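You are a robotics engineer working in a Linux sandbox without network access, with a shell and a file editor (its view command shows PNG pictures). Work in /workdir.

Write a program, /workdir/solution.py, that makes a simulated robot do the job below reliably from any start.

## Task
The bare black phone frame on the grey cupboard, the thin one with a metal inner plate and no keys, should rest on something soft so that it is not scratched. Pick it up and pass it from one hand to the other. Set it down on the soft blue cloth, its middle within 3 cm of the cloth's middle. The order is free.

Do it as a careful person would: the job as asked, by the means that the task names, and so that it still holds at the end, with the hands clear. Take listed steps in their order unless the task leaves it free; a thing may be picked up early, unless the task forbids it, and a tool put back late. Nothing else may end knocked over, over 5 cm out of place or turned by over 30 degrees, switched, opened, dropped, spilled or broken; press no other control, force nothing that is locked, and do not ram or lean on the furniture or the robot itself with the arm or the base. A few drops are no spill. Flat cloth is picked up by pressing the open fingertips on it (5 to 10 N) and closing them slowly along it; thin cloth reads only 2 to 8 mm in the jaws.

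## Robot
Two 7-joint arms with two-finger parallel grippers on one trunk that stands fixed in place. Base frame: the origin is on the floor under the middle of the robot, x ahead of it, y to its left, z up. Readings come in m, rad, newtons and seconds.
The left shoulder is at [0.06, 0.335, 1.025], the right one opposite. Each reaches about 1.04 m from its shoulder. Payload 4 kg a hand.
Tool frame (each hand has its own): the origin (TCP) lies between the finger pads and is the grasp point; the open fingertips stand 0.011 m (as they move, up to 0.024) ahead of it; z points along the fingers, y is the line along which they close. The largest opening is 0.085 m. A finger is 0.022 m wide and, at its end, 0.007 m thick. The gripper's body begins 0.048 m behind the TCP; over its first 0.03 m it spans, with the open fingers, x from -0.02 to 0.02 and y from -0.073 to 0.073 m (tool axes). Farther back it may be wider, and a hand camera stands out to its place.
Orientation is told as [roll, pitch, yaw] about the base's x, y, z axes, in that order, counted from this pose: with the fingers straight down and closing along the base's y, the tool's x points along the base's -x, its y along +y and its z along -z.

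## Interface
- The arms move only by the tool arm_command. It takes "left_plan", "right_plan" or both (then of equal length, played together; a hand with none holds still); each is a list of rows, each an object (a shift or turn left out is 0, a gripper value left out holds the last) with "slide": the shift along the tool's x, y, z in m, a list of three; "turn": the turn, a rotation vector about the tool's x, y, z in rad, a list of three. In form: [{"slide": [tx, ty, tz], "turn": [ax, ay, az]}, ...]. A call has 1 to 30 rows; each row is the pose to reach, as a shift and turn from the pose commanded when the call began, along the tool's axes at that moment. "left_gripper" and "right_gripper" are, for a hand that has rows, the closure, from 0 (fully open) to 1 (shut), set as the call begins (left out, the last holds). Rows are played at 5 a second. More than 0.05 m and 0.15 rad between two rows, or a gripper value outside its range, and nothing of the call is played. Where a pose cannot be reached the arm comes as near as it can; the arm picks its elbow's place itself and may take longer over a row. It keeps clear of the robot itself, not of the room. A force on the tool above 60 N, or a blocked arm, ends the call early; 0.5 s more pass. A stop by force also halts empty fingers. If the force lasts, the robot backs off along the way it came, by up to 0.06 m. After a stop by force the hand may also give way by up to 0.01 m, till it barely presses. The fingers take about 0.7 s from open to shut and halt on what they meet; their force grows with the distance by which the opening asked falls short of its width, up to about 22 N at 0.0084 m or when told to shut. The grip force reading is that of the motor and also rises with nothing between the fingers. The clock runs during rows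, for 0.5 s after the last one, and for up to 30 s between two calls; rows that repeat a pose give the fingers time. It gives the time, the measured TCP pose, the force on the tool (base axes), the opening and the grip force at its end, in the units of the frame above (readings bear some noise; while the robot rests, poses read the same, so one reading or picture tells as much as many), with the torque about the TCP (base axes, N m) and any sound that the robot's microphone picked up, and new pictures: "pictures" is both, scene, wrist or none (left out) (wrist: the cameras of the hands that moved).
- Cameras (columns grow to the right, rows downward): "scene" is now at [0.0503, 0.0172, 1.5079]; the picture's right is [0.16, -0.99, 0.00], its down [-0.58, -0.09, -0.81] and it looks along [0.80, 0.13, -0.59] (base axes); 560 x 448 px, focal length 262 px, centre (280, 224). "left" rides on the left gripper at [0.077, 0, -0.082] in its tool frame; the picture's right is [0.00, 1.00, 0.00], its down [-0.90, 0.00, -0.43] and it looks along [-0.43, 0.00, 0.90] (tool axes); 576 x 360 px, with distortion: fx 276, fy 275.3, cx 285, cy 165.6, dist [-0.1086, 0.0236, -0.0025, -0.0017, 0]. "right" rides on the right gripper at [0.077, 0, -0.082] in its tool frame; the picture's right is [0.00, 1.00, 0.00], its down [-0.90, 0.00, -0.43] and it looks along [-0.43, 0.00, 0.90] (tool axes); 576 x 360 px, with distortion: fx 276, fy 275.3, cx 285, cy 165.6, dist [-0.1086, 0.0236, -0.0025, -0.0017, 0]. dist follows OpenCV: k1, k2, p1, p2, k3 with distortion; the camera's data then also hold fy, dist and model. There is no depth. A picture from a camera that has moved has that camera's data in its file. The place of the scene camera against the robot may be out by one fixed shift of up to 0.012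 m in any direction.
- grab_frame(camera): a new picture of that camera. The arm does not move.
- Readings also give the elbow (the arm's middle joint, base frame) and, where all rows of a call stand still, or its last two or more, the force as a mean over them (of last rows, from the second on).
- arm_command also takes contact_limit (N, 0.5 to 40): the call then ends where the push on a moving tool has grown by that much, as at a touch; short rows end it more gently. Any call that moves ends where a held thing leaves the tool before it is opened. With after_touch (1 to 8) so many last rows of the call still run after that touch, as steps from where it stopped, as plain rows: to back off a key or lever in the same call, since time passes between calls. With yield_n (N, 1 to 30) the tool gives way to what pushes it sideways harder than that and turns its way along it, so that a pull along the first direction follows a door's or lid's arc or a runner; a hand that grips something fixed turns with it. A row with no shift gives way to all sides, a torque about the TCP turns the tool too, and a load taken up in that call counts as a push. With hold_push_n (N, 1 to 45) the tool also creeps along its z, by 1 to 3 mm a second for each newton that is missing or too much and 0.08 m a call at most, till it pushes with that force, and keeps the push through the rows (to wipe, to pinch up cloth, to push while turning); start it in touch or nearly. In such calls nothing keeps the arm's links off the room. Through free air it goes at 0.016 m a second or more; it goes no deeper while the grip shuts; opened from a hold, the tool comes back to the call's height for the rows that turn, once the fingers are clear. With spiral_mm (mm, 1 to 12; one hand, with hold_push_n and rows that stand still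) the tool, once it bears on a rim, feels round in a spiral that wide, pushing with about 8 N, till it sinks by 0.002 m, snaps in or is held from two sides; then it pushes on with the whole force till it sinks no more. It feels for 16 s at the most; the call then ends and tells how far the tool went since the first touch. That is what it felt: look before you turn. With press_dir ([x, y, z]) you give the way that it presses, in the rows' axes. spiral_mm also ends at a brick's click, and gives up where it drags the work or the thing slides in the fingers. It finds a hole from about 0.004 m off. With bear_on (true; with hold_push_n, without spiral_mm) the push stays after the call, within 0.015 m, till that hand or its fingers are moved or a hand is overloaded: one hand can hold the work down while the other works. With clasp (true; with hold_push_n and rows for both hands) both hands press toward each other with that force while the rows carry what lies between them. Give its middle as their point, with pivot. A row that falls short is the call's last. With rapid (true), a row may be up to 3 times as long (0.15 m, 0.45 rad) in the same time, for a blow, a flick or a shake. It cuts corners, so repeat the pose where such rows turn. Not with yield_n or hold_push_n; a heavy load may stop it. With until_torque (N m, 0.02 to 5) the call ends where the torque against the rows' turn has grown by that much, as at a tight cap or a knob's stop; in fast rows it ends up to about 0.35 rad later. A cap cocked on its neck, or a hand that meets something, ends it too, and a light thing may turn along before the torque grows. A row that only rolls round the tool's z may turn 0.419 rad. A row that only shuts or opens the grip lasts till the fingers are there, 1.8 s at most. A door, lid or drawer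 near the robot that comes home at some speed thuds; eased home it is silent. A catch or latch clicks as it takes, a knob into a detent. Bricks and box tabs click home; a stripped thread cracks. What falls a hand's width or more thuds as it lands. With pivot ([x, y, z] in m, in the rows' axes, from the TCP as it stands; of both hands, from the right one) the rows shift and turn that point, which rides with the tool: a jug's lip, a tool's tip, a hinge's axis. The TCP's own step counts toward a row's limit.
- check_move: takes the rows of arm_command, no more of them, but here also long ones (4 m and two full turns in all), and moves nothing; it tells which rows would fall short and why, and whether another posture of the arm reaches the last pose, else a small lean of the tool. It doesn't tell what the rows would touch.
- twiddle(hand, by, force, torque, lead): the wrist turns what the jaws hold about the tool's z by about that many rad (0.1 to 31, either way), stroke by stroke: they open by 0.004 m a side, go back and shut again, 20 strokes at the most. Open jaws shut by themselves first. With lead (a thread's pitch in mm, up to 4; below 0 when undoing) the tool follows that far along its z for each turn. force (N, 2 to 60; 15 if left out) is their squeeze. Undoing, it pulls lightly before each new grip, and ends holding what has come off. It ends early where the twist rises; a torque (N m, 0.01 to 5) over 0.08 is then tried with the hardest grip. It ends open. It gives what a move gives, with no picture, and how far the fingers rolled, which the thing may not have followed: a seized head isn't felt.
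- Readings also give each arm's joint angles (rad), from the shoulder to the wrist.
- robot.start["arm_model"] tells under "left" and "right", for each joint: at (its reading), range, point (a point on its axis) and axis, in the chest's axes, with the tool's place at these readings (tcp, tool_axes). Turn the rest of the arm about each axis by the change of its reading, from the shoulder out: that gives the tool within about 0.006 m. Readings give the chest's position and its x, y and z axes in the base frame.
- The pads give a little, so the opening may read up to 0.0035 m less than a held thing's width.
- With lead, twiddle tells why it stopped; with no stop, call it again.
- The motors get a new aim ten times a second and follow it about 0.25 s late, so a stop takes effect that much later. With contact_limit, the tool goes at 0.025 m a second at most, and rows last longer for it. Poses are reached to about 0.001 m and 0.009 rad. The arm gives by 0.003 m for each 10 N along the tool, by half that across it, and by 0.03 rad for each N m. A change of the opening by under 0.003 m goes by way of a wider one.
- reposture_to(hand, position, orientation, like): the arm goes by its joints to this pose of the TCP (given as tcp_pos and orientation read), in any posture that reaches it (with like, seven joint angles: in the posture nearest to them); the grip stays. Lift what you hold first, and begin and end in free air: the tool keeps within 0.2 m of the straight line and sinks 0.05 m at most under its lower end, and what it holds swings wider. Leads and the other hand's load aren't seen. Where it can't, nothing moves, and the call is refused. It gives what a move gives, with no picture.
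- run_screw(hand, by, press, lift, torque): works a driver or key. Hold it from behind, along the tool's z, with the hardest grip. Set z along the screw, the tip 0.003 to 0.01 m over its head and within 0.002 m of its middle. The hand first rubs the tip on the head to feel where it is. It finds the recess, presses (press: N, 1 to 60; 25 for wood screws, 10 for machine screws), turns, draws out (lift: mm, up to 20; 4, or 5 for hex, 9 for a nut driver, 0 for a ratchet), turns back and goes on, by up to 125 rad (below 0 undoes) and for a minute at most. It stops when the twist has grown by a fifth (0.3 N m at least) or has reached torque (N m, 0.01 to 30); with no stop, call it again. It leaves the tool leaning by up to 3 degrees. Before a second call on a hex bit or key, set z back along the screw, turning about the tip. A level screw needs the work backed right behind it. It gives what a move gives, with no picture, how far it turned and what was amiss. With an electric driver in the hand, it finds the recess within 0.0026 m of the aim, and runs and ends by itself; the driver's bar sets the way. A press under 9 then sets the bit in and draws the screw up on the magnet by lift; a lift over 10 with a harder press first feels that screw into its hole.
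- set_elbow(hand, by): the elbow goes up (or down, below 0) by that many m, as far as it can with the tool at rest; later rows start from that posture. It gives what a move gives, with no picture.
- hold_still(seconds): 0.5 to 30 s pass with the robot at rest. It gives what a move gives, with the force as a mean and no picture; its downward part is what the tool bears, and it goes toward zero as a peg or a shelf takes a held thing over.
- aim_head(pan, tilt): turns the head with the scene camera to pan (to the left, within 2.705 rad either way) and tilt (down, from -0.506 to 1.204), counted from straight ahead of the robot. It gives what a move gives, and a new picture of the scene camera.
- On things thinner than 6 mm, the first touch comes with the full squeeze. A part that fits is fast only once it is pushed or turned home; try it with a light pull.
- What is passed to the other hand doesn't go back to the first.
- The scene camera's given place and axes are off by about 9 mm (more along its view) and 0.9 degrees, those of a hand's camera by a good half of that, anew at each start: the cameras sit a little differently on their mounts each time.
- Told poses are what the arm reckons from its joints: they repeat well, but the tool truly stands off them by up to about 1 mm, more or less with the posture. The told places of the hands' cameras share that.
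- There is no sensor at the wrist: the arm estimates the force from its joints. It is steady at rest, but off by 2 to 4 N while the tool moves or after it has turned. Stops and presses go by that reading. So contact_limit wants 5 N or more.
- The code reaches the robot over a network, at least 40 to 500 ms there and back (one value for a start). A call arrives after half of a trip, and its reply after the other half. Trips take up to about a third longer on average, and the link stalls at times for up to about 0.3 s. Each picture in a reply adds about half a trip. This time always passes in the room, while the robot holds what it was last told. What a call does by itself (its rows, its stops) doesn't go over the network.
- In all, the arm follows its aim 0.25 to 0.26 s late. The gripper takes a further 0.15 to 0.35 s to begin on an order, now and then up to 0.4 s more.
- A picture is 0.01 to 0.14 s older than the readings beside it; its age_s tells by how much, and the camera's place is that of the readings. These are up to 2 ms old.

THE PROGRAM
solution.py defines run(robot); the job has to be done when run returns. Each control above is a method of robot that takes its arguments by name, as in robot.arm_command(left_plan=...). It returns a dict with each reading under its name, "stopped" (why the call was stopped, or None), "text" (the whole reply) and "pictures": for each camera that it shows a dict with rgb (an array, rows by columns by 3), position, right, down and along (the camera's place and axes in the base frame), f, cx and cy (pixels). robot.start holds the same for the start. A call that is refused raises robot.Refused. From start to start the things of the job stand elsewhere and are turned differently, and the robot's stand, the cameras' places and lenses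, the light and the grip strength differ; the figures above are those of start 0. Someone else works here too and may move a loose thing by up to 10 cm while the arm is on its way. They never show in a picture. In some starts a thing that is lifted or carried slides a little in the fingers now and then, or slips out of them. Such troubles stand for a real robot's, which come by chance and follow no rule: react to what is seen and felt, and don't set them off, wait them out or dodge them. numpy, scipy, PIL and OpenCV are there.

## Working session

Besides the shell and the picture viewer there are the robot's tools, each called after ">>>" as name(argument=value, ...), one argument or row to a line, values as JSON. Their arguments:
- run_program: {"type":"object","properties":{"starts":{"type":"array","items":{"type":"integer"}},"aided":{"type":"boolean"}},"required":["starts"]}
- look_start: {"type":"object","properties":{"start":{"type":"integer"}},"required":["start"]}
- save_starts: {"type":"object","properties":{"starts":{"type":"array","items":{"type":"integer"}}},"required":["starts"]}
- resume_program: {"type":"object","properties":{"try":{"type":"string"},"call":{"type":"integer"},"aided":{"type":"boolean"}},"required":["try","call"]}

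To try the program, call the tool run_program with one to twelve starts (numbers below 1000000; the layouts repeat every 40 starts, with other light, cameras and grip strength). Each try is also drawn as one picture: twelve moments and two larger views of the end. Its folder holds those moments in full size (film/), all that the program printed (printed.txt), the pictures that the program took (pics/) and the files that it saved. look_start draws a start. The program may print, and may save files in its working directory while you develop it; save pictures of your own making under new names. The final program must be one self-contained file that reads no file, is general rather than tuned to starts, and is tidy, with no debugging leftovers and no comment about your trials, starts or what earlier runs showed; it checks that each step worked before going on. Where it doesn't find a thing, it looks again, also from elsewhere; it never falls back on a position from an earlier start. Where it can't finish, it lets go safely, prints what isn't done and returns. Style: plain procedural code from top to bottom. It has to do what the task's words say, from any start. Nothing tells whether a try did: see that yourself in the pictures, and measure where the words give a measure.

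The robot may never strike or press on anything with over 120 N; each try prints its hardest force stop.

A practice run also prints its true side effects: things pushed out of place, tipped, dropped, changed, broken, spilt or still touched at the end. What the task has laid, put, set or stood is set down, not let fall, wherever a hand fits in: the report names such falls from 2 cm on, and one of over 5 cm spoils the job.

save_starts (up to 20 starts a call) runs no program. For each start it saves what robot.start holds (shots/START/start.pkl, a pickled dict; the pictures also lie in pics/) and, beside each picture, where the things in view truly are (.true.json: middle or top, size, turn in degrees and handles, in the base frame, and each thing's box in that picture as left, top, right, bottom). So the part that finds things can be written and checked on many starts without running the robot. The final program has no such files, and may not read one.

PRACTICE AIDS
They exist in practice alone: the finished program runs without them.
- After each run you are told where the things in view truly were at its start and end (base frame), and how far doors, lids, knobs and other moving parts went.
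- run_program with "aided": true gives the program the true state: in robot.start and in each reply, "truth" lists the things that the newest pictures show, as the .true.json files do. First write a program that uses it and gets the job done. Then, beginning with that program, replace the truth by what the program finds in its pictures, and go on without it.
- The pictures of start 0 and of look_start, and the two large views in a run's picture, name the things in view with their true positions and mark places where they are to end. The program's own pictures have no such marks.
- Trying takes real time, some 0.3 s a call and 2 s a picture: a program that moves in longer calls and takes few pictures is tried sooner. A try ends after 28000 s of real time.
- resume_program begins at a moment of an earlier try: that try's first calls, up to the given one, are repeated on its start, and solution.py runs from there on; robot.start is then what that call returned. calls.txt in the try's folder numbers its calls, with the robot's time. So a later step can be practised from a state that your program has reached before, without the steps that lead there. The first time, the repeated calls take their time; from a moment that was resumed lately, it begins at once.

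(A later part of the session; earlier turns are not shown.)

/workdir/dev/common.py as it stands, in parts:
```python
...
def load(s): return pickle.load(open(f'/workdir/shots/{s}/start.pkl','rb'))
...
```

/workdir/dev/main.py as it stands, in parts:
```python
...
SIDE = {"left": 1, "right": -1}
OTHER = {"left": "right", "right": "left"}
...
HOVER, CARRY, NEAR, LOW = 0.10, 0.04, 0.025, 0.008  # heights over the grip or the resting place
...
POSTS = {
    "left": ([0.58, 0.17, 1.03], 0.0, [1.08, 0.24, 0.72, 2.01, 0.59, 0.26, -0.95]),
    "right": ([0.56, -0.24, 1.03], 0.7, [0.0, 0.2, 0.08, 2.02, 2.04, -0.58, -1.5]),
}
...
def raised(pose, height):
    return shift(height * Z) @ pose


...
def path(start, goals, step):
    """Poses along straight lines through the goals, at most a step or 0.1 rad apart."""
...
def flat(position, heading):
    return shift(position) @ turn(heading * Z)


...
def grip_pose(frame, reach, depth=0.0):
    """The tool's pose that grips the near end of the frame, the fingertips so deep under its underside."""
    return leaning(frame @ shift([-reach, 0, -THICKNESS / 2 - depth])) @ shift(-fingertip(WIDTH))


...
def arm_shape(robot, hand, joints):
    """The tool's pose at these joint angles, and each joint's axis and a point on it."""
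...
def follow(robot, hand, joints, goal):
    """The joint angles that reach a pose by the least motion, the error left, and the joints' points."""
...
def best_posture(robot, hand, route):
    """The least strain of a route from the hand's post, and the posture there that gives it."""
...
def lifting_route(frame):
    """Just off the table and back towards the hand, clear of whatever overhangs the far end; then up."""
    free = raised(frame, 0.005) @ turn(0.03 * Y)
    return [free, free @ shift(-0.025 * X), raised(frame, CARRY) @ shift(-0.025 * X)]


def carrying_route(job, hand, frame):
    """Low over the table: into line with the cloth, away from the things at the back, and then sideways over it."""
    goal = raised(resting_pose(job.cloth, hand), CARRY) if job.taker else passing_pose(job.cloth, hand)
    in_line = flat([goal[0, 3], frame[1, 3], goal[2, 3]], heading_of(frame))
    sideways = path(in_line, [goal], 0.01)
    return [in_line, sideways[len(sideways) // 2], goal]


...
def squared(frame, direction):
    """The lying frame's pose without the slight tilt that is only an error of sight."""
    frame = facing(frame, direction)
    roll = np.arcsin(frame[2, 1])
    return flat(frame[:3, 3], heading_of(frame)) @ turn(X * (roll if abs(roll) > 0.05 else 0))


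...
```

>>> run_program(
  starts=[28,29,32,33,34,35,37,38],
  aided=true,
)

```text
start 28: the program ran to its end; ended at 178 s after 100 calls; force stops 0; side effects: none; picture: runs/013_start28/film.png
truly, at the start (base frame, m): phone frame middle [0.77, 0.118, 0.803], turned -90.0 degrees; wiping cloth middle [0.774, -0.073, 0.803], its own corners [[0.7, -0.004, 0.805], [0.706, -0.141, 0.803], [0.843, -0.14, 0.803], [0.837, -0.002, 0.803]], 100% lying open; steel dish middle [0.78, -0.24, 0.818], turned -90.0 degrees; flat battery middle [0.8, 0.352, 0.802], turned -94.0 degrees; new battery middle [0.8, 0.442, 0.802], turned -84.0 degrees
truly, at the end (base frame, m): phone frame middle [0.773, -0.071, 0.808], turned -135.0 degrees; wiping cloth middle [0.774, -0.073, 0.803], its own corners [[0.701, -0.005, 0.806], [0.707, -0.142, 0.803], [0.844, -0.139, 0.803], [0.837, -0.002, 0.803]], 100% lying open; steel dish middle [0.78, -0.24, 0.818], turned -90.0 degrees; flat battery middle [0.8, 0.352, 0.802], turned -94.0 degrees; new battery middle [0.8, 0.442, 0.802], turned -84.0 degrees; buzzers drawer middle [1.019, 0.126, 1.026], slid to 0.0 (shut 0.0, open 0.113); speakers drawer middle [1.019, 0.215, 1.026], slid to -0.0 (shut 0.0, open 0.113); shields drawer middle [1.019, 0.126, 0.974], slid to -0.0 (shut 0.0, open 0.113); flex strips drawer middle [1.019, 0.215, 0.974], slid to 0.0 (shut 0.0, open 0.113)
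truly, parts that move: buzzers drawer slides from 0 (shut) to 113 (open) mm: 0 at the start, 0 to 0 on the way, 0 at the end; speakers drawer slides from 0 (shut) to 113 (open) mm: -0 at the start, -0 to -0 on the way, -0 at the end; shields drawer slides from 0 (shut) to 113 (open) mm: -0 at the start, -0 to -0 on the way, -0 at the end; flex strips drawer slides from 0 (shut) to 113 (open) mm: 0 at the start, 0 to 0 on the way, 0 at the end; sockets drawer slides from 0 (shut) to 113 (open) mm: -0 at the start, -0 to -0 on the way, -0 at the end; picks drawer slides from 0 (shut) to 113 (open) mm: 0 at the start, 0 to 0 on the way, 0 at the end; antennas drawer slides from 0 (shut) to 113 (open) mm: -0 at the start, -0 to -0 on the way, -0 at the end; odds drawer slides from 0 (shut) to 113 (open) mm: -0 at the start, -0 to -0 on the way, -0 at the end
FAULT ('pass_over>carry>move', 1, 0)
Setback: injected drop
Done: the frame changed hands and lies 1.2 cm from the cloth's middle.

start 29: the program ran to its end; ended at 145 s after 102 calls; force stops 0; side effects: none; picture: runs/013_start29/film.png
truly, at the start (base frame, m): phone frame middle [0.717, 0.189, 0.803], turned -90.0 degrees; wiping cloth middle [0.674, -0.073, 0.803], its own corners [[0.6, -0.004, 0.805], [0.606, -0.141, 0.803], [0.743, -0.14, 0.803], [0.737, -0.002, 0.803]], 100% lying open; flat battery middle [0.661, 0.31, 0.802], turned -94.0 degrees; new battery middle [0.661, 0.4, 0.802], turned -84.0 degrees; steel dish middle [0.68, -0.24, 0.818], turned -90.0 degrees; speakers drawer middle [0.919, 0.215, 1.026], slid to -0.0 (shut 0.0, open 0.113); flex strips drawer middle [0.919, 0.215, 0.974], slid to 0.0 (shut 0.0, open 0.113); sim trays drawer middle [0.919,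 0.304, 1.026], slid to 0.0 (shut 0.0, open 0.113); ports drawer middle [0.919, 0.304, 0.974], slid to 0.0 (shut 0.0, open 0.113); antennas drawer middle [0.919, 0.215, 0.922], slid to -0.0 (shut 0.0, open 0.113); mics drawer middle [0.919, 0.304, 0.922], slid to 0.0 (shut 0.0, open 0.113); buzzers drawer middle [0.919, 0.126, 1.026], slid to 0.0 (shut 0.0, open 0.113); shields drawer middle [0.919, 0.126, 0.974], slid to -0.0 (shut 0.0, open 0.113); lenses drawer middle [0.919, 0.215, 0.87], slid to -0.0 (shut 0.0, open 0.113); fuses drawer middle [0.919, 0.304, 0.87], slid to 0.0 (shut 0.0, open 0.113); sockets drawer middle [0.919, 0.126, 0.922], slid to -0.0 (shut 0.0, open 0.113)
truly, at the end (base frame, m): phone frame middle [0.673, -0.071, 0.808], turned -135.0 degrees; wiping cloth middle [0.673, -0.072, 0.803], its own corners [[0.601, -0.004, 0.805], [0.607, -0.141, 0.803], [0.743, -0.139, 0.803], [0.737, -0.002, 0.803]], 100% lying open; steel dish middle [0.68, -0.24, 0.818], turned -90.0 degrees; flat battery middle [0.661, 0.31, 0.802], turned -94.0 degrees; new battery middle [0.661, 0.4, 0.802], turned -84.0 degrees; buzzers drawer middle [0.919, 0.126, 1.026], slid to 0.0 (shut 0.0, open 0.113); speakers drawer middle [0.919, 0.215, 1.026], slid to -0.0 (shut 0.0, open 0.113); shields drawer middle [0.919, 0.126, 0.974], slid to -0.0 (shut 0.0, open 0.113); flex strips drawer middle [0.919, 0.215, 0.974], slid to 0.0 (shut 0.0, open 0.113); antenna board middle [0.915, 0.201, 0.914], turned -15.0 degrees; sockets drawer middle [0.919, 0.126, 0.922], slid to -0.0 (shut 0.0, open 0.113); antennas drawer middle [0.919, 0.215, 0.922], slid to -0.0 (shut 0.0, open 0.113); sim trays drawer middle [0.919, 0.304, 1.026], slid to 0.0 (shut 0.0, open 0.113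); ports drawer middle [0.919, 0.304, 0.974], slid to 0.0 (shut 0.0, open 0.113); picks drawer middle [0.919, 0.126, 0.87], slid to 0.0 (shut 0.0, open 0.113); lenses drawer middle [0.919, 0.215, 0.87], slid to -0.0 (shut 0.0, open 0.113)
truly, parts that move: speakers drawer slides from 0 (shut) to 113 (open) mm: -0 at the start, -0 to -0 on the way, -0 at the end; flex strips drawer slides from 0 (shut) to 113 (open) mm: 0 at the start, 0 to 0 on the way, 0 at the end; sim trays drawer slides from 0 (shut) to 113 (open) mm: 0 at the start, 0 to 0 on the way, 0 at the end; ports drawer slides from 0 (shut) to 113 (open) mm: 0 at the start, 0 to 0 on the way, 0 at the end; antennas drawer slides from 0 (shut) to 113 (open) mm: -0 at the start, -0 to -0 on the way, -0 at the end; mics drawer slides from 0 (shut) to 113 (open) mm: 0 at the start, 0 to 0 on the way, 0 at the end; buzzers drawer slides from 0 (shut) to 113 (open) mm: 0 at the start, 0 to 0 on the way, 0 at the end; shields drawer slides from 0 (shut) to 113 (open) mm: -0 at the start, -0 to -0 on the way, -0 at the end
FAULT ('pass_over>take_hold>move', 3, 0)
Setback: the frame is not in the left hand
Done: the frame changed hands and lies 1.0 cm from the cloth's middle.

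start 32: the program ran to its end; ended at 183 s after 111 calls; force stops 0; side effects: none; picture: runs/013_start32/film.png
truly, at the start (base frame, m): phone frame middle [0.83, 0.178, 0.803], turned -90.0 degrees; wiping cloth middle [0.774, -0.123, 0.803], its own corners [[0.7, -0.054, 0.805], [0.706, -0.191, 0.803], [0.843, -0.19, 0.803], [0.837, -0.052, 0.803]], 100% lying open; steel dish middle [0.78, -0.29, 0.818], turned -90.0 degrees
truly, at the end (base frame, m): phone frame middle [0.772, -0.12, 0.808], turned -135.0 degrees; wiping cloth middle [0.774, -0.122, 0.803], its own corners [[0.701, -0.053, 0.805], [0.706, -0.191, 0.803], [0.843, -0.189, 0.803], [0.838, -0.052, 0.803]], 100% lying open; steel dish middle [0.78, -0.29, 0.818], turned -90.0 degrees; flat battery middle [0.872, 0.26, 0.802], turned -94.0 degrees; new battery middle [0.872, 0.35, 0.802], turned -84.0 degrees; speakers drawer middle [1.019, 0.165, 1.026], slid to -0.0 (shut 0.0, open 0.113); flex strips drawer middle [1.019, 0.165, 0.974], slid to 0.0 (shut 0.0, open 0.113); sim trays drawer middle [1.019, 0.254, 1.026], slid to 0.0 (shut 0.0, open 0.113); buzzers drawer middle [1.019, 0.076, 1.026], slid to 0.0 (shut 0.0, open 0.113)
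truly, parts that move: speakers drawer slides from 0 (shut) to 113 (open) mm: -0 at the start, -0 to -0 on the way, -0 at the end; flex strips drawer slides from 0 (shut) to 113 (open) mm: 0 at the start, 0 to 0 on the way, 0 at the end; sim trays drawer slides from 0 (shut) to 113 (open) mm: 0 at the start, 0 to 0 on the way, 0 at the end; buzzers drawer slides from 0 (shut) to 113 (open) mm: 0 at the start, 0 to 0 on the way, 0 at the end; antennas drawer slides from 0 (shut) to 113 (open) mm: -0 at the start, -0 to -0 on the way, -0 at the end; lenses drawer slides from 0 (shut) to 113 (open) mm: -0 at the start, -0 to -0 on the way, -0 at the end; mics drawer slides from 0 (shut) to 113 (open) mm: 0 at the start, 0 to 0 on the way, 0 at the end; fuses drawer slides from 0 (shut) to 113 (open) mm: 0 at the start, 0 to 0 on the way, 0 at the end
FAULT ('pass_over>take_hold>set_fingers', 1, 0)
Setback: the second hand got no hold of the frame
Done: the frame changed hands and lies 0.6 cm from the cloth's middle.

start 33: the program ran to its end; ended at 106 s after 55 calls; force stops 0; side effects: none; picture: runs/013_start33/film.png
truly, at the start (base frame, m): phone frame middle [0.766, 0.029, 0.803], turned -90.0 degrees; wiping cloth middle [0.724, -0.173, 0.803], its own corners [[0.65, -0.104, 0.805], [0.656, -0.241, 0.803], [0.793, -0.24, 0.803], [0.787, -0.102, 0.803]], 100% lying open; flat battery middle [0.75, 0.243, 0.802], turned -94.0 degrees; new battery middle [0.75, 0.333, 0.802], turned -84.0 degrees; steel dish middle [0.73, -0.34, 0.818], turned -90.0 degrees
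truly, at the end (base frame, m): phone frame middle [0.727, -0.174, 0.808], turned 179.0 degrees; wiping cloth middle [0.724, -0.173, 0.803], its own corners [[0.65, -0.104, 0.805], [0.656, -0.241, 0.803], [0.793, -0.24, 0.803], [0.788, -0.102, 0.803]], 100% lying open; steel dish middle [0.73, -0.34, 0.818], turned -90.0 degrees; flat battery middle [0.75, 0.243, 0.802], turned -94.0 degrees; new battery middle [0.75, 0.333, 0.802], turned -84.0 degrees; sim trays drawer middle [0.969, 0.204, 1.026], slid to 0.0 (shut 0.0, open 0.113); speakers drawer middle [0.969, 0.115, 1.026], slid to -0.0 (shut 0.0, open 0.113); ports drawer middle [0.969, 0.204, 0.974], slid to 0.0 (shut 0.0, open 0.113); flex strips drawer middle [0.969, 0.115, 0.974], slid to 0.0 (shut 0.0, open 0.113); mics drawer middle [0.969, 0.204, 0.922], slid to 0.0 (shut 0.0, open 0.113); antennas drawer middle [0.969, 0.115, 0.922], slid to -0.0 (shut 0.0, open 0.113); screws drawer middle [0.969, 0.293, 1.026], slid to 0.0 (shut 0.0, open 0.113); cameras drawer middle [0.969, 0.293, 0.974], slid to -0.0 (shut 0.0, open 0.113); buzzers drawer middle [0.969, 0.026, 1.026], slid to 0.0 (shut 0.0, open 0.113); battery charger middle [0.89, -0.11, 0.813], turned -90.0 degrees; shields drawer middle [0.969, 0.026, 0.974], slid to -0.0 (shut 0.0, open 0.113)
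truly, parts that move: sim trays drawer slides from 0 (shut) to 113 (open) mm: 0 at the start, 0 to 0 on the way, 0 at the end; speakers drawer slides from 0 (shut) to 113 (open) mm: -0 at the start, -0 to -0 on the way, -0 at the end; ports drawer slides from 0 (shut) to 113 (open) mm: 0 at the start, 0 to 0 on the way, 0 at the end; flex strips drawer slides from 0 (shut) to 113 (open) mm: 0 at the start, 0 to 0 on the way, 0 at the end; mics drawer slides from 0 (shut) to 113 (open) mm: 0 at the start, 0 to 0 on the way, 0 at the end; antennas drawer slides from 0 (shut) to 113 (open) mm: -0 at the start, -0 to -0 on the way, -0 at the end; buzzers drawer slides from 0 (shut) to 113 (open) mm: 0 at the start, 0 to 0 on the way, 0 at the end; shields drawer slides from 0 (shut) to 113 (open) mm: -0 at the start, -0 to -0 on the way, -0 at the end
FAULT ('pass_over>withdraw>move', 1, 0)
Setback: the frame is not in the right hand
Done: the frame changed hands and lies 1.5 cm from the cloth's middle.

start 34: the program ran to its end; ended at 84 s after 54 calls; force stops 0; side effects: none; picture: runs/013_start34/film.png
truly, at the start (base frame, m): phone frame middle [0.738, 0.183, 0.803], turned -90.0 degrees; wiping cloth middle [0.724, -0.123, 0.803], its own corners [[0.65, -0.054, 0.805], [0.656, -0.191, 0.803], [0.793, -0.19, 0.803], [0.787, -0.052, 0.803]], 100% lying open; steel dish middle [0.73, -0.29, 0.818], turned -90.0 degrees; flat battery middle [0.75, 0.283, 0.802], turned -94.0 degrees; new battery middle [0.75, 0.373, 0.802], turned -84.0 degrees; battery charger middle [0.89, -0.06, 0.813], turned -90.0 degrees
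truly, at the end (base frame, m): phone frame middle [0.725, -0.129, 0.808], turned 134.0 degrees; wiping cloth middle [0.724, -0.123, 0.803], its own corners [[0.65, -0.054, 0.805], [0.656, -0.191, 0.803], [0.793, -0.19, 0.803], [0.787, -0.052, 0.803]], 100% lying open; steel dish middle [0.73, -0.29, 0.818], turned -90.0 degrees; flat battery middle [0.75, 0.283, 0.802], turned -94.0 degrees; new battery middle [0.75, 0.373, 0.802], turned -84.0 degrees; speakers drawer middle [0.969, 0.165, 1.026], slid to -0.0 (shut 0.0, open 0.113); flex strips drawer middle [0.969, 0.165, 0.974], slid to 0.0 (shut 0.0, open 0.113); sim trays drawer middle [0.969, 0.254, 1.026], slid to 0.0 (shut 0.0, open 0.113); buzzers drawer middle [0.969, 0.076, 1.026], slid to 0.0 (shut 0.0, open 0.113); ports drawer middle [0.969, 0.254, 0.974], slid to 0.0 (shut 0.0, open 0.113); antennas drawer middle [0.969, 0.165, 0.922], slid to -0.0 (shut 0.0, open 0.113); shields drawer middle [0.969, 0.076, 0.974], slid to -0.0 (shut 0.0, open 0.113); mics drawer middle [0.969, 0.254, 0.922], slid to 0.0 (shut 0.0, open 0.113); sockets drawer middle [0.969, 0.076, 0.922], slid to -0.0 (shut 0.0, open 0.113); lenses drawer middle [0.969, 0.165, 0.87], slid to -0.0 (shut 0.0, open 0.113); screws drawer middle [0.969, 0.343, 1.026], slid to 0.0 (shut 0.0, open 0.113)
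truly, parts that move: speakers drawer slides from 0 (shut) to 113 (open) mm: -0 at the start, -0 to -0 on the way, -0 at the end; flex strips drawer slides from 0 (shut) to 113 (open) mm: 0 at the start, 0 to 0 on the way, 0 at the end; sim trays drawer slides from 0 (shut) to 113 (open) mm: 0 at the start, 0 to 0 on the way, 0 at the end; buzzers drawer slides from 0 (shut) to 113 (open) mm: 0 at the start, 0 to 0 on the way, 0 at the end; ports drawer slides from 0 (shut) to 113 (open) mm: 0 at the start, 0 to 0 on the way, 0 at the end; antennas drawer slides from 0 (shut) to 113 (open) mm: -0 at the start, -0 to -0 on the way, -0 at the end; shields drawer slides from 0 (shut) to 113 (open) mm: -0 at the start, -0 to -0 on the way, -0 at the end; mics drawer slides from 0 (shut) to 113 (open) mm: 0 at the start, 0 to 0 on the way, 0 at the end
FAULT ('lay_down>carry>move', 1, 0.5)
Setback: injected drop
Done: the frame changed hands and lies 0.4 cm from the cloth's middle.

start 35: the program ran to its end; ended at 162 s after 110 calls; force stops 0; side effects: none; picture: runs/013_start35/film.png
truly, at the start (base frame, m): phone frame middle [0.778, 0.082, 0.803], turned -90.0 degrees; wiping cloth middle [0.724, -0.123, 0.803], its own corners [[0.65, -0.054, 0.805], [0.656, -0.191, 0.803], [0.793, -0.19, 0.803], [0.787, -0.052, 0.803]], 100% lying open; flat battery middle [0.75, 0.208, 0.802], turned -94.0 degrees; steel dish middle [0.73, -0.29, 0.818], turned -90.0 degrees; new battery middle [0.75, 0.298, 0.802], turned -84.0 degrees
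truly, at the end (base frame, m): phone frame middle [0.728, -0.122, 0.808], turned 90.0 degrees; wiping cloth middle [0.722, -0.122, 0.803], its own corners [[0.649, -0.054, 0.805], [0.655, -0.191, 0.803], [0.792, -0.19, 0.803], [0.786, -0.052, 0.803]], 100% lying open; steel dish middle [0.73, -0.29, 0.818], turned -90.0 degrees; flat battery middle [0.75, 0.208, 0.802], turned -94.0 degrees; new battery middle [0.75, 0.298, 0.802], turned -84.0 degrees; speakers drawer middle [0.969, 0.165, 1.026], slid to -0.0 (shut 0.0, open 0.113); flex strips drawer middle [0.969, 0.165, 0.974], slid to 0.0 (shut 0.0, open 0.113); sim trays drawer middle [0.969, 0.254, 1.026], slid to 0.0 (shut 0.0, open 0.113); buzzers drawer middle [0.969, 0.076, 1.026], slid to 0.0 (shut 0.0, open 0.113); ports drawer middle [0.969, 0.254, 0.974], slid to 0.0 (shut 0.0, open 0.113); antennas drawer middle [0.969, 0.165, 0.922], slid to -0.0 (shut 0.0, open 0.113); shields drawer middle [0.969, 0.076, 0.974], slid to -0.0 (shut 0.0, open 0.113); mics drawer middle [0.969, 0.254, 0.922], slid to 0.0 (shut 0.0, open 0.113); sockets drawer middle [0.969, 0.076, 0.922], slid to -0.0 (shut 0.0, open 0.113); lenses drawer middle [0.969, 0.165, 0.87], slid to -0.0 (shut 0.0, open 0.113); camera lens cover middle [0.965, 0.151, 0.861], turned 133.0 degrees
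truly, parts that move: speakers drawer slides from 0 (shut) to 113 (open) mm: -0 at the start, -0 to -0 on the way, -0 at the end; flex strips drawer slides from 0 (shut) to 113 (open) mm: 0 at the start, 0 to 0 on the way, 0 at the end; sim trays drawer slides from 0 (shut) to 113 (open) mm: 0 at the start, 0 to 0 on the way, 0 at the end; buzzers drawer slides from 0 (shut) to 113 (open) mm: 0 at the start, 0 to 0 on the way, 0 at the end; ports drawer slides from 0 (shut) to 113 (open) mm: 0 at the start, 0 to 0 on the way, 0 at the end; antennas drawer slides from 0 (shut) to 113 (open) mm: -0 at the start, -0 to -0 on the way, -0 at the end; shields drawer slides from 0 (shut) to 113 (open) mm: -0 at the start, -0 to -0 on the way, -0 at the end; mics drawer slides from 0 (shut) to 113 (open) mm: 0 at the start, 0 to 0 on the way, 0 at the end
Setback: stopped in row 1 (left hand): the held thing left the tool; the commanded pose is now the measured one
FAULT ('carry>move', 3, 0.0)
Setback: injected drop
Done: the frame changed hands and lies 0.6 cm from the cloth's middle.

start 37: the program ran to its end; ended at 108 s after 55 calls; force stops 0; side effects: none; picture: runs/013_start37/film.png
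truly, at the start (base frame, m): phone frame middle [0.72, 0.15, 0.803], turned -90.0 degrees; wiping cloth middle [0.724, -0.072, 0.803], its own corners [[0.65, -0.004, 0.805], [0.656, -0.141, 0.803], [0.793, -0.14, 0.803], [0.787, -0.002, 0.803]], 100% lying open; flat battery middle [0.75, 0.264, 0.802], turned -94.0 degrees; new battery middle [0.75, 0.354, 0.802], turned -84.0 degrees; steel dish middle [0.73, -0.24, 0.818], turned -90.0 degrees
truly, at the end (base frame, m): phone frame middle [0.722, -0.018, 0.808], turned -156.0 degrees; wiping cloth middle [0.724, -0.072, 0.803], its own corners [[0.65, -0.004, 0.805], [0.656, -0.141, 0.803], [0.793, -0.14, 0.803], [0.787, -0.002, 0.803]], 100% lying open; steel dish middle [0.73, -0.24, 0.818], turned -90.0 degrees; flat battery middle [0.75, 0.264, 0.802], turned -94.0 degrees; new battery middle [0.75, 0.354, 0.802], turned -84.0 degrees; buzzers drawer middle [0.969, 0.127, 1.026], slid to 0.0 (shut 0.0, open 0.113); speakers drawer middle [0.969, 0.216, 1.026], slid to -0.0 (shut 0.0, open 0.113); shields drawer middle [0.969, 0.127, 0.974], slid to -0.0 (shut 0.0, open 0.113); flex strips drawer middle [0.969, 0.216, 0.974], slid to 0.0 (shut 0.0, open 0.113); sockets drawer middle [0.969, 0.127, 0.922], slid to -0.0 (shut 0.0, open 0.113); antennas drawer middle [0.969, 0.216, 0.922], slid to -0.0 (shut 0.0, open 0.113); sim trays drawer middle [0.969, 0.305, 1.026], slid to 0.0 (shut 0.0, open 0.113); ports drawer middle [0.969, 0.305, 0.974], slid to 0.0 (shut 0.0, open 0.113); battery charger middle [0.89, -0.01, 0.813], turned -90.0 degrees; camera lens cover middle [0.965, 0.202, 0.861], turned 133.0 degrees; picks drawer middle [0.969, 0.127, 0.87], slid to 0.0 (shut 0.0, open 0.113)
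truly, parts that move: buzzers drawer slides from 0 (shut) to 113 (open) mm: 0 at the start, 0 to 0 on the way, 0 at the end; speakers drawer slides from 0 (shut) to 113 (open) mm: -0 at the start, -0 to -0 on the way, -0 at the end; shields drawer slides from 0 (shut) to 113 (open) mm: -0 at the start, -0 to -0 on the way, -0 at the end; flex strips drawer slides from 0 (shut) to 113 (open) mm: 0 at the start, 0 to 0 on the way, 0 at the end; sockets drawer slides from 0 (shut) to 113 (open) mm: -0 at the start, -0 to -0 on the way, -0 at the end; antennas drawer slides from 0 (shut) to 113 (open) mm: -0 at the start, -0 to -0 on the way, -0 at the end; sim trays drawer slides from 0 (shut) to 113 (open) mm: 0 at the start, 0 to 0 on the way, 0 at the end; ports drawer slides from 0 (shut) to 113 (open) mm: 0 at the start, 0 to 0 on the way, 0 at the end
FAULT ('carry>move', 3, 0.5)
Setback: injected drop
Setback: the frame lies out of reach
Setback: the frame lies out of reach
Setback: the frame lies out of reach
Setback: the frame lies out of reach
Setback: the frame lies out of reach
Setback: the frame lies out of reach
Setback: the frame lies out of reach
Setback: the frame lies out of reach
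Setback: the frame lies out of reach
Not done: the frame has not been passed from one hand to the other.
Not done: the frame is not known to lie on the middle of the cloth.

start 38: the program ran to its end; ended at 151 s after 95 calls; force stops 0; side effects: none; picture: runs/013_start38/film.png
truly, at the start (base frame, m): phone frame middle [0.807, 0.224, 0.803], turned -90.0 degrees; wiping cloth middle [0.724, -0.073, 0.803], its own corners [[0.65, -0.004, 0.805], [0.656, -0.141, 0.803], [0.793, -0.14, 0.803], [0.787, -0.002, 0.803]], 100% lying open; steel dish middle [0.73, -0.24, 0.818], turned -90.0 degrees; flat battery middle [0.829, 0.31, 0.802], turned -94.0 degrees; new battery middle [0.829, 0.4, 0.802], turned -84.0 degrees
truly, at the end (base frame, m): phone frame middle [0.722, -0.072, 0.808], turned -135.0 degrees; wiping cloth middle [0.723, -0.073, 0.803], its own corners [[0.65, -0.004, 0.805], [0.656, -0.141, 0.803], [0.793, -0.14, 0.803], [0.786, -0.002, 0.803]], 100% lying open; steel dish middle [0.73, -0.24, 0.818], turned -90.0 degrees; flat battery middle [0.829, 0.31, 0.802], turned -94.0 degrees; buzzers drawer middle [0.969, 0.126, 1.026], slid to 0.0 (shut 0.0, open 0.113); speakers drawer middle [0.969, 0.215, 1.026], slid to -0.0 (shut 0.0, open 0.113); shields drawer middle [0.969, 0.126, 0.974], slid to -0.0 (shut 0.0, open 0.113); flex strips drawer middle [0.969, 0.215, 0.974], slid to 0.0 (shut 0.0, open 0.113); sockets drawer middle [0.969, 0.126, 0.922], slid to -0.0 (shut 0.0, open 0.113); antennas drawer middle [0.969, 0.215, 0.922], slid to -0.0 (shut 0.0, open 0.113); new battery middle [0.829, 0.4, 0.802], turned -84.0 degrees; sim trays drawer middle [0.969, 0.304, 1.026], slid to 0.0 (shut 0.0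, open 0.113); ports drawer middle [0.969, 0.304, 0.974], slid to 0.0 (shut 0.0, open 0.113); battery charger middle [0.89, -0.01, 0.813], turned -90.0 degrees; camera lens cover middle [0.965, 0.201, 0.861], turned 133.0 degrees; picks drawer middle [0.969, 0.126, 0.87], slid to 0.0 (shut 0.0, open 0.113)
truly, parts that move: buzzers drawer slides from 0 (shut) to 113 (open) mm: 0 at the start, 0 to 0 on the way, 0 at the end; speakers drawer slides from 0 (shut) to 113 (open) mm: -0 at the start, -0 to -0 on the way, -0 at the end; shields drawer slides from 0 (shut) to 113 (open) mm: -0 at the start, -0 to -0 on the way, -0 at the end; flex strips drawer slides from 0 (shut) to 113 (open) mm: 0 at the start, 0 to 0 on the way, 0 at the end; sockets drawer slides from 0 (shut) to 113 (open) mm: -0 at the start, -0 to -0 on the way, -0 at the end; antennas drawer slides from 0 (shut) to 113 (open) mm: -0 at the start, -0 to -0 on the way, -0 at the end; sim trays drawer slides from 0 (shut) to 113 (open) mm: 0 at the start, 0 to 0 on the way, 0 at the end; ports drawer slides from 0 (shut) to 113 (open) mm: 0 at the start, 0 to 0 on the way, 0 at the end
FAULT ('carry>move', 3, 0.8)
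Setback: injected drop
Done: the frame changed hands and lies 0.4 cm from the cloth's middle.
```

```bash
cd /workdir/dev && cat > reachmap.py <<'EOF'
import sys,pickle,numpy as np
from multiprocessing import Pool
from main import *
import main
start=pickle.load(open('/workdir/shots/37/start.pkl','rb'))
robot=SimpleNamespace(start=start)
def terms(hand,joints,route):
    low, high = np.transpose(robot.start["arm_model"][hand]["range"]); W=np.full(6,-9.)
    for pose in path(arm_shape(robot, hand, joints)[0], route, 0.04):
        joints, error, points = follow(robot, hand, joints, pose)
        shoulder, elbow, wrist = points[[1, 3, 5]]
        outward = SIDE[hand] * np.cross(Z, wrist - shoulder)
        room = norm(np.linspace(wrist, pose[:3, 3], 4) - POSTS[OTHER[hand]][0], axis=1).min()
        W=np.maximum(W,[error / 0.002, 2 - np.minimum(joints - low, high - joints).min() / 0.15,(elbow - shoulder) @ outward / norm(outward) / 0.06, (0.05 - SIDE[hand] * elbow[1]) / 0.12,(wrist[2] + 0.06 - elbow[2]) / 0.06, (0.27 - room) / 0.1])
    return W
def cell(a):
    cx,cy,x,y,h,taker=a
    job=SimpleNamespace(robot=robot,cloth=flat([cx,cy,0.805],0),taker=taker,reach=0.05)
    frame=flat([x,y,0.805],np.radians(h)); out=[]
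    for hand in ([taker] if taker else SIDE):
        for d in (1,-1):
            lying=squared(frame,frame[:3,0]*d)
            route=[grip_pose(p,0.05) for p in [raised(lying, HOVER), lying] + lifting_route(lying) + carrying_route(job, hand, lying)]
            c,j=best_posture(robot,hand,route); out.append((c,hand[0]+('+' if d>0 else '-')+'ejoilr'[terms(hand,j,route).argmax()]))
    c,n=min(out); return '%4.1f%s'%(min(c,99),n)
if __name__=='__main__':
    with Pool() as p:
        for cx,cy in eval(sys.argv[1]):
            hs=[15,0,-15,-30,-45,-60,-75,-90,-105]
            print('cloth',cx,cy,hs)
            for y in np.arange(cy-0.03,cy+0.2,0.04):
                print('%6.3f'%y,*p.map(cell,[(cx,cy,cx,y,h,eval(sys.argv[2])) for h in hs]))
EOF
nproc; time python3 reachmap.py "[(0.674,-0.073),(0.724,-0.073),(0.774,-0.073),(0.674,-0.173),(0.774,-0.173)]" None
```

```text
2
cloth 0.674 -0.073 [15, 0, -15, -30, -45, -60, -75, -90, -105]
-0.103  0.1r+e  0.2r+i  0.4r+i  0.7l+r  1.4l+o  3.4l+o  0.5r-o  0.5r-o  0.4r-o
-0.063  0.2r+o  0.3r+r  0.6l+r  0.3l+r  0.6l+o  3.4l+o  0.6r-o  0.5r-o  0.5r-o
-0.023  0.4r+r  0.5l+r  0.2l+r  0.0l+e  0.5l+o  3.4l+o  0.6r-o  0.6r-o  0.5r-o
 0.017  0.5l+r  0.3l+i  0.0l+e  0.1l+o  0.6l+o  3.4l+o  0.6r-o  0.6r-o  0.6r-o
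 0.057  0.4l+i  0.3l+i  0.0l+e  0.4l+o  0.3l+o  3.4l+o  0.6r-o  0.6r-o  0.6r-o
 0.097  0.4l+i  0.2l+i  0.0l+e  0.7l+o  0.7l+o  3.4l+o  0.7r-r  0.8r-r  0.9r-r
cloth 0.724 -0.073 [15, 0, -15, -30, -45, -60, -75, -90, -105]
-0.103  0.2r+o  0.1r+o  0.6r+i  0.6l+r  3.1l+o  3.0l+o  2.9l+o  0.4r-o  0.3r-o
-0.063  0.2r+o  0.3r+r  0.5l+r  0.3l+o  2.4l+o  3.0l+o  2.9l+o  0.4r-o  0.4r-o
-0.023  0.4r+r  0.5l+r  0.1l+r  0.4l+o  2.6l+o  3.0l+o  2.9l+o  0.4r-o  0.4r-o
 0.017  0.6l+r  0.2l+i  0.0l+e  0.5l+o  2.9l+o  3.1l+o  3.0l+o  0.4r-o  0.4r-o
 0.057  0.3l+i  0.1l+i  0.0l+e  0.7l+o  3.2l+o  3.1l+o  3.0l+o  0.5r-o  0.5r-o
 0.097  0.2l+i  0.0l+e  0.0l+e  0.2l+o  3.2l+o  3.2l+o  3.0l+o  0.5r-r  0.6r-r
cloth 0.774 -0.073 [15, 0, -15, -30, -45, -60, -75, -90, -105]
-0.103  0.1r+e  0.1r+e  0.8l+r  2.8l+o  2.6l+o  2.4l+o  2.3l+o  0.8r-l  0.2r-o
-0.063  0.1r+e  0.4r+r  0.5l+o  1.2l+o  2.7l+o  2.5l+o  2.4l+o  0.7r-l  0.2r-o
-0.023  0.3r+r  0.5l+r  0.0l+e  1.2l+o  2.7l+o  2.6l+o  2.5l+o  0.8r-l  0.2r-o
 0.017  0.7r+r  0.1l+r  0.4l+o  1.2l+o  2.8l+o  2.7l+o  2.6l+o  0.9r-l  0.3r-o
 0.057  0.4l+r  0.0l+e  0.3l+o  1.4l+o  2.8l+o  2.8l+o  2.7l+o  1.3r-l  0.3r-o
 0.097  0.1l+i  0.0l+e  0.3l+o  1.7l+o  2.9l+o  2.9l+o  2.7l+o  1.9r-l  0.3r-o
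cloth 0.674 -0.173 [15, 0, -15, -30, -45, -60, -75, -90, -105]
-0.203  0.1r+j  0.1r+e  0.1r+i  0.6r+j  1.4l+o  2.9l+o  0.3r-o  0.3r-o  0.2r-o
-0.163  0.1r+e  0.1r+e  0.2r+i  1.2r+j  1.4l+o  2.9l+o  0.4r-o  0.3r-o  0.3r-o
-0.123  0.1r+e  0.1r+o  0.3r+i  0.9l+r  1.4l+o  2.9l+o  0.4r-o  0.3r-o  0.3r-o
-0.083  0.1r+o  0.2r+i  0.6r+j  0.5l+r  0.4l+o  3.0l+o  0.4r-o  0.4r-o  0.3r-o
-0.043  0.2r+r  0.5r+r  0.4l+r  0.4l+r  0.5l+o  3.0l+o  0.4r-o  0.4r-o  0.4r-o
-0.003  0.6r+r  0.4l+i  0.4l+r  0.4l+r  0.5l+o  3.0l+o  0.4r-o  0.4r-o  0.4r-o
cloth 0.774 -0.173 [15, 0, -15, -30, -45, -60, -75, -90, -105]
-0.203  0.1r+e  0.1r+e  0.3r+e  2.2l+o  2.0l+o  1.9l+o  1.8l+o  4.0r-j  0.1r-o
-0.163  0.1r+o  0.3r+e  1.5r+j  2.3l+o  2.1l+o  2.0l+o  2.0l+o  1.2r-l  0.1r-o
-0.123  0.2r+o  0.1r+e  2.4l+o  2.3l+o  2.2l+o  2.1l+o  2.1l+o  0.9r-l  0.1r-o
-0.083  0.1r+e  0.2r+r  0.6l+r  1.4l+o  2.3l+o  2.3l+o  2.3l+o  0.8r-l  0.2r-o
-0.043  0.3r+e  0.6r+j  0.2l+r  1.3l+o  2.4l+o  2.5l+o  2.4l+o  0.8r-l  0.2r-o
-0.003  0.5r+r  0.3l+r  0.3l+o  1.3l+o  2.5l+o  2.7l+o  2.5l+o  0.8r-l  0.2r-o
real	9m25.795s
user	16m58.977s
sys	0m0.329s
```

```bash
cd /workdir/dev && cat > r2.py <<'EOF'
from reachmap import *
import time
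for cx,cy,y,h in [(0.724,-0.073,-0.018,-66),(0.724,-0.073,0.06,-45),(0.674,-0.073,0.06,-60),(0.774,-0.073,0.06,-60),(0.774,-0.173,-0.12,-60),(0.774,-0.173,-0.2,-90)]:
    job=SimpleNamespace(robot=robot,cloth=flat([cx,cy,0.805],0),taker=None,reach=0.05)
    frame=flat([cx,y,0.805],np.radians(h)); hand='left'
    lying=squared(frame,frame[:3,0]); t=time.time()
    route=[grip_pose(p,0.05) for p in [raised(lying, HOVER), lying] + lifting_route(lying) + carrying_route(job, hand, lying)]
    c,j=best_posture(robot,hand,route); print(cx,cy,y,h,'cost %.1f'%c,'t %.1f'%(time.time()-t),j.round(2),terms(hand,j,route).round(1))
    cur=arm_shape(robot,hand,j)[0]
    for k,g in enumerate(route):
        for p in path(cur,[g],0.04): j,e,pts=follow(robot,hand,j,p)
        cur=g
        if k in (0,1,5,7): print('    ',k,'elbow',pts[3].round(2),'wrist',pts[5].round(2),j.round(2))
print(np.array(start['arm_model']['left']['range']).round(2).tolist())
EOF
python3 r2.py; grep -v -e '->' ../runs/013_start37/notes.txt | cut -c1-150 | sed -n 28,40p
```

```text
0.724 -0.073 -0.018 -66 cost 3.0 t 0.3 [ 1.28  0.3   1.    2.02  0.14  0.22 -0.52] [ 0.1 -1.4  3.  -1.5 -0.4 -0.5]
     0 elbow [0.4  0.44 1.25] wrist [0.61 0.23 1.14] [-0.29  1.03 -0.99  1.35  0.31  0.54  0.77]
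     1 elbow [0.43 0.44 1.19] wrist [0.61 0.23 1.04] [-0.27  1.18 -0.92  1.4   0.37  0.37  0.82]
     5 elbow [0.42 0.44 1.21] wrist [0.61 0.23 1.08] [-0.28  1.12 -0.95  1.39  0.35  0.43  0.8 ]
     7 elbow [0.45 0.43 1.15] wrist [0.65 0.2  1.07] [-0.22  1.28 -1.12  1.19  0.52  0.59  1.25]
0.724 -0.073 0.06 -45 cost 3.2 t 0.3 [ 0.44  0.21 -0.05  1.99  1.05  0.4  -1.37] [ 0.1 -1.5  3.2 -2.  -1.3 -0.5]
     0 elbow [0.36 0.48 1.28] wrist [0.53 0.25 1.14] [-0.43  0.93 -1.05  1.68  1.17  0.32 -0.34]
     1 elbow [0.38 0.36 1.3 ] wrist [0.53 0.25 1.04] [-0.07  0.88 -0.36  1.74  1.24 -0.22 -0.59]
     5 elbow [0.36 0.38 1.31] wrist [0.53 0.25 1.08] [-0.15  0.82 -0.5   1.73  1.71 -0.12 -1.04]
     7 elbow [0.41 0.3  1.25] wrist [0.65 0.2  1.07] [ 0.09  1.01 -0.26  1.21  2.29 -0.69 -1.02]
0.674 -0.073 0.06 -60 cost 3.4 t 0.3 [ 1.28  0.3   1.    2.02  0.14  0.22 -0.52] [ 0.1 -1.3  3.4 -1.5 -0.7 -0.3]
     0 elbow [0.35 0.5  1.28] wrist [0.54 0.3  1.14] [-0.52  0.93 -1.04  1.67  0.4   0.36  0.64]
     1 elbow [0.39 0.5  1.23] wrist [0.54 0.3  1.04] [-0.46  1.08 -0.91  1.73  0.47  0.16  0.68]
     5 elbow [0.37 0.5  1.25] wrist [0.54 0.3  1.08] [-0.48  1.01 -0.96  1.71  0.44  0.24  0.66]
     7 elbow [0.44 0.45 1.17] wrist [0.6  0.2  1.07] [-0.28  1.24 -1.14  1.41  0.66  0.47  1.08]
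0.774 -0.073 0.06 -60 cost 2.8 t 0.3 [ 1.28  0.3   1.    2.02  0.14  0.22 -0.52] [ 0.1 -1.5  2.8 -1.5  0.1 -0.8]
     0 elbow [0.39 0.47 1.24] wrist [0.64 0.3  1.14] [-0.38  1.05 -0.97  1.27  0.28  0.58  0.82]
     1 elbow [0.42 0.48 1.18] wrist [0.64 0.3  1.04] [-0.37  1.2  -0.92  1.32  0.33  0.42  0.88]
     5 elbow [0.41 0.48 1.21] wrist [0.64 0.3  1.08] [-0.37  1.14 -0.94  1.31  0.31  0.48  0.85]
     7 elbow [0.46 0.4  1.13] wrist [0.7  0.2  1.07] [-0.14  1.34 -1.13  0.92  0.46  0.74  1.36]
0.774 -0.173 -0.12 -60 cost 2.2 t 0.3 [ 1.28  0.3   1.    2.02  0.14  0.22 -0.52] [ 0.  -1.6  2.2 -1.4  0.1 -0. ]
     0 elbow [0.42 0.32 1.24] wrist [0.64 0.12 1.14] [ 0.04  1.04 -0.75  1.1   0.22  0.52  0.62]
     1 elbow [0.45 0.32 1.19] wrist [0.64 0.12 1.04] [ 0.04  1.19 -0.73  1.15  0.26  0.35  0.67]
     5 elbow [0.44 0.32 1.21] wrist [0.64 0.12 1.08] [ 0.04  1.12 -0.74  1.14  0.24  0.41  0.65]
     7 elbow [0.47 0.31 1.12] wrist [0.7  0.1  1.07] [ 0.08  1.35 -1.03  0.75  0.4   0.74  1.32]
0.774 -0.173 -0.2 -90 cost 16.3 t 0.5 [ 1.28  0.3   1.    2.02  0.14  0.22 -0.52] [16.3  1.7  2.1 -0.9  2.2  0.2]
     0 elbow [0.44 0.16 1.07] wrist [0.74 0.08 1.14] [ 0.29  1.38 -0.94  0.19  0.2   1.3   1.2 ]
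     1 elbow [0.45 0.16 1.01] wrist [0.75 0.08 1.04] [ 0.28  1.52 -1.    0.19  0.25  1.21  1.29]
     5 elbow [0.45 0.16 1.04] wrist [0.75 0.08 1.08] [ 0.28  1.47 -1.07  0.19  0.32  1.25  1.24]
     7 elbow [0.47 0.31 1.12] wrist [0.7  0.1  1.07] [ 0.08  1.36 -1.05  0.75  0.42  0.74  1.3 ]
[[-3.05, 3.05], [-2.2, 2.2], [-3.05, 3.05], [0.03, 2.53], [-3.05, 3.05], [-2.04, 2.04], [-3.05, 3.05]]
FAULT ('carry>move', 3, 0.5)
28 carry>move left t 54.4 [0.6968, 0.0304, 0.8603] w 0.0 F [0.8, 1.7, -0.3] el [0.35, 0.18, 1.29] injected drop
29 let_go_safely>withdraw>set_fingers left t 56.1 [0.6968, 0.0304, 0.8603] w 0.0768 F [0.7, 1.3, -0.1] el [0.35, 0.18, 1.29] 
30 let_go_safely>withdraw>move left t 57.5 [0.697, 0.0302, 0.9245] w 0.0768 F [1.0, 2.9, -0.2] el [0.32, 0.19, 1.32] 
31 let_go_safely>withdraw>set_fingers left t 58.5 [0.697, 0.0302, 0.9246] w 0.0851 F [1.3, 2.7, -0.6] el [0.32, 0.19, 1.32] 
32 let_go_safely>withdraw>take_posture left t 62.5 [0.5797, 0.1696, 1.0299] w 0.0851 F [1.4, 1.8, 2.4] el [0.12, 0.24, 1.43] 
33 let_go_safely>withdraw>take_posture>move left t 63.3 [0.5797, 0.1705, 1.0303] w 0.0851 F [0.6, 2.1, 1.4] el [0.12, 0.24, 1.43] 
34 locate_cloth>views_from_posts>look right PIC ([0.722, -0.018, 0.808], -156.0, 0, [0.805, 0.811])
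35 locate_frame>views_from_posts>look left PIC ([0.722, -0.018, 0.808], -156.0, 0, [0.805, 0.811])
36 locate_cloth>views_from_posts>look right PIC ([0.722, -0.018, 0.808], -156.0, 0, [0.805, 0.811])
37 locate_frame>views_from_posts>look left PIC ([0.722, -0.018, 0.808], -156.0, 0, [0.805, 0.811])
38 locate_cloth>views_from_posts>look right PIC ([0.722, -0.018, 0.808], -156.0, 0, [0.805, 0.811])
39 locate_frame>views_from_posts>look left PIC ([0.722, -0.018, 0.808], -156.0, 0, [0.805, 0.811])
```

```bash
cd /workdir/dev && cat > r3.py <<'EOF'
import os; os.environ['OMP_NUM_THREADS']='1'; os.environ['OPENBLAS_NUM_THREADS']='1'
from reachmap import *
cv2.setNumThreads(1)
def cell(a):
    cx,cy,x,y,h,taker,var=a
    job=SimpleNamespace(robot=robot,cloth=flat([cx,cy,0.805],0),taker=taker,reach=0.05)
    frame=flat([x,y,0.805],np.radians(h)); out=[]
    for hand in ([taker] if taker else SIDE):
        for d in (1,-1):
            lying=squared(frame,frame[:3,0]*d)
            if lying[:3,0]@((lying[:3,3]-[0.06,0.335*SIDE[hand],0.805]))<-0.3: continue
            pre={'a':[], 'b':[raised(flat(lying[:3,3],POSTS[hand][1]),HOVER)], 'c':[raised(flat(lying[:3,3],0),HOVER)]}[var]
            route=[grip_pose(p,0.05) for p in pre+[raised(lying, HOVER), lying] + lifting_route(lying) + carrying_route(job, hand, lying)]
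            c,j=best_posture(robot,hand,route); out.append((c,hand[0]+('+' if d>0 else '-')+'ejoilr'[terms(hand,j,route).argmax()]))
            if c<0.7: break
        if out and min(out)[0]<0.7: break
    c,n=min(out); return '%4.1f%s'%(min(c,99),n)
if __name__=='__main__':
    with Pool(2) as p:
        for cx,cy in eval(sys.argv[1]):
            hs=eval(sys.argv[4])
            print('cloth',cx,cy,hs)
            for y in np.array(eval(sys.argv[5]))+cy:
                print('%6.3f'%y,*p.map(cell,[(cx,cy,cx,y,h,eval(sys.argv[2]),sys.argv[3]) for h in hs]))
EOF
time python3 r3.py "[(0.674,-0.073),(0.724,-0.073),(0.774,-0.073),(0.674,-0.173),(0.774,-0.173)]" None b "[-30,-45,-60,-75,-90]" "[0,0.06,0.13]"
```

```text
cloth 0.674 -0.073 [-30, -45, -60, -75, -90]
-0.073  1.0l+r  1.0l+r  1.0l+r  0.7r-o  0.7r-o
-0.013  0.4l+r  0.4l+r  0.4l+r  0.4l+r  0.4l+r
 0.057  0.1l+e  0.4l+o  0.6l+o  0.1l+e  0.2l+o
cloth 0.724 -0.073 [-30, -45, -60, -75, -90]
-0.073  1.0l+r  2.0r+r  2.6r+r  3.0l+o  0.4r-o
-0.013  0.5l+o  2.7l+o  3.2l+o  3.1l+o  0.4r-o
 0.057  0.7l+o  0.1l+e  0.1l+e  0.3l+o  0.5l+o
cloth 0.774 -0.073 [-30, -45, -60, -75, -90]
-0.073  1.2l+o  2.6l+o  2.4l+o  2.3l+o  0.8r-l
-0.013  1.1l+o  2.8l+o  2.7l+o  2.5l+o  0.8r-l
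 0.057  1.5l+o  3.0l+o  3.0l+o  2.8l+o  1.3r-l
cloth 0.674 -0.173 [-30, -45, -60, -75, -90]
-0.173  0.5r+i  0.9r+r  1.6r+r  0.4r-o  0.4r-o
-0.113  0.7r+r  1.4r+r  2.1r+r  0.5r-o  0.4r-o
-0.043  0.7l+r  0.7l+r  0.7l+r  0.7l+r  0.7l+r
cloth 0.774 -0.173 [-30, -45, -60, -75, -90]
-0.173  2.1l+o  1.9l+r  1.9l+r  1.9l+r  1.3r-l
-0.113  2.3l+o  2.1l+o  2.0l+o  1.9l+o  0.9r-l
-0.043  1.3l+o  2.4l+o  2.5l+o  2.3l+o  0.8r-l
real	0m58.446s
user	1m40.486s
sys	0m0.104s
```

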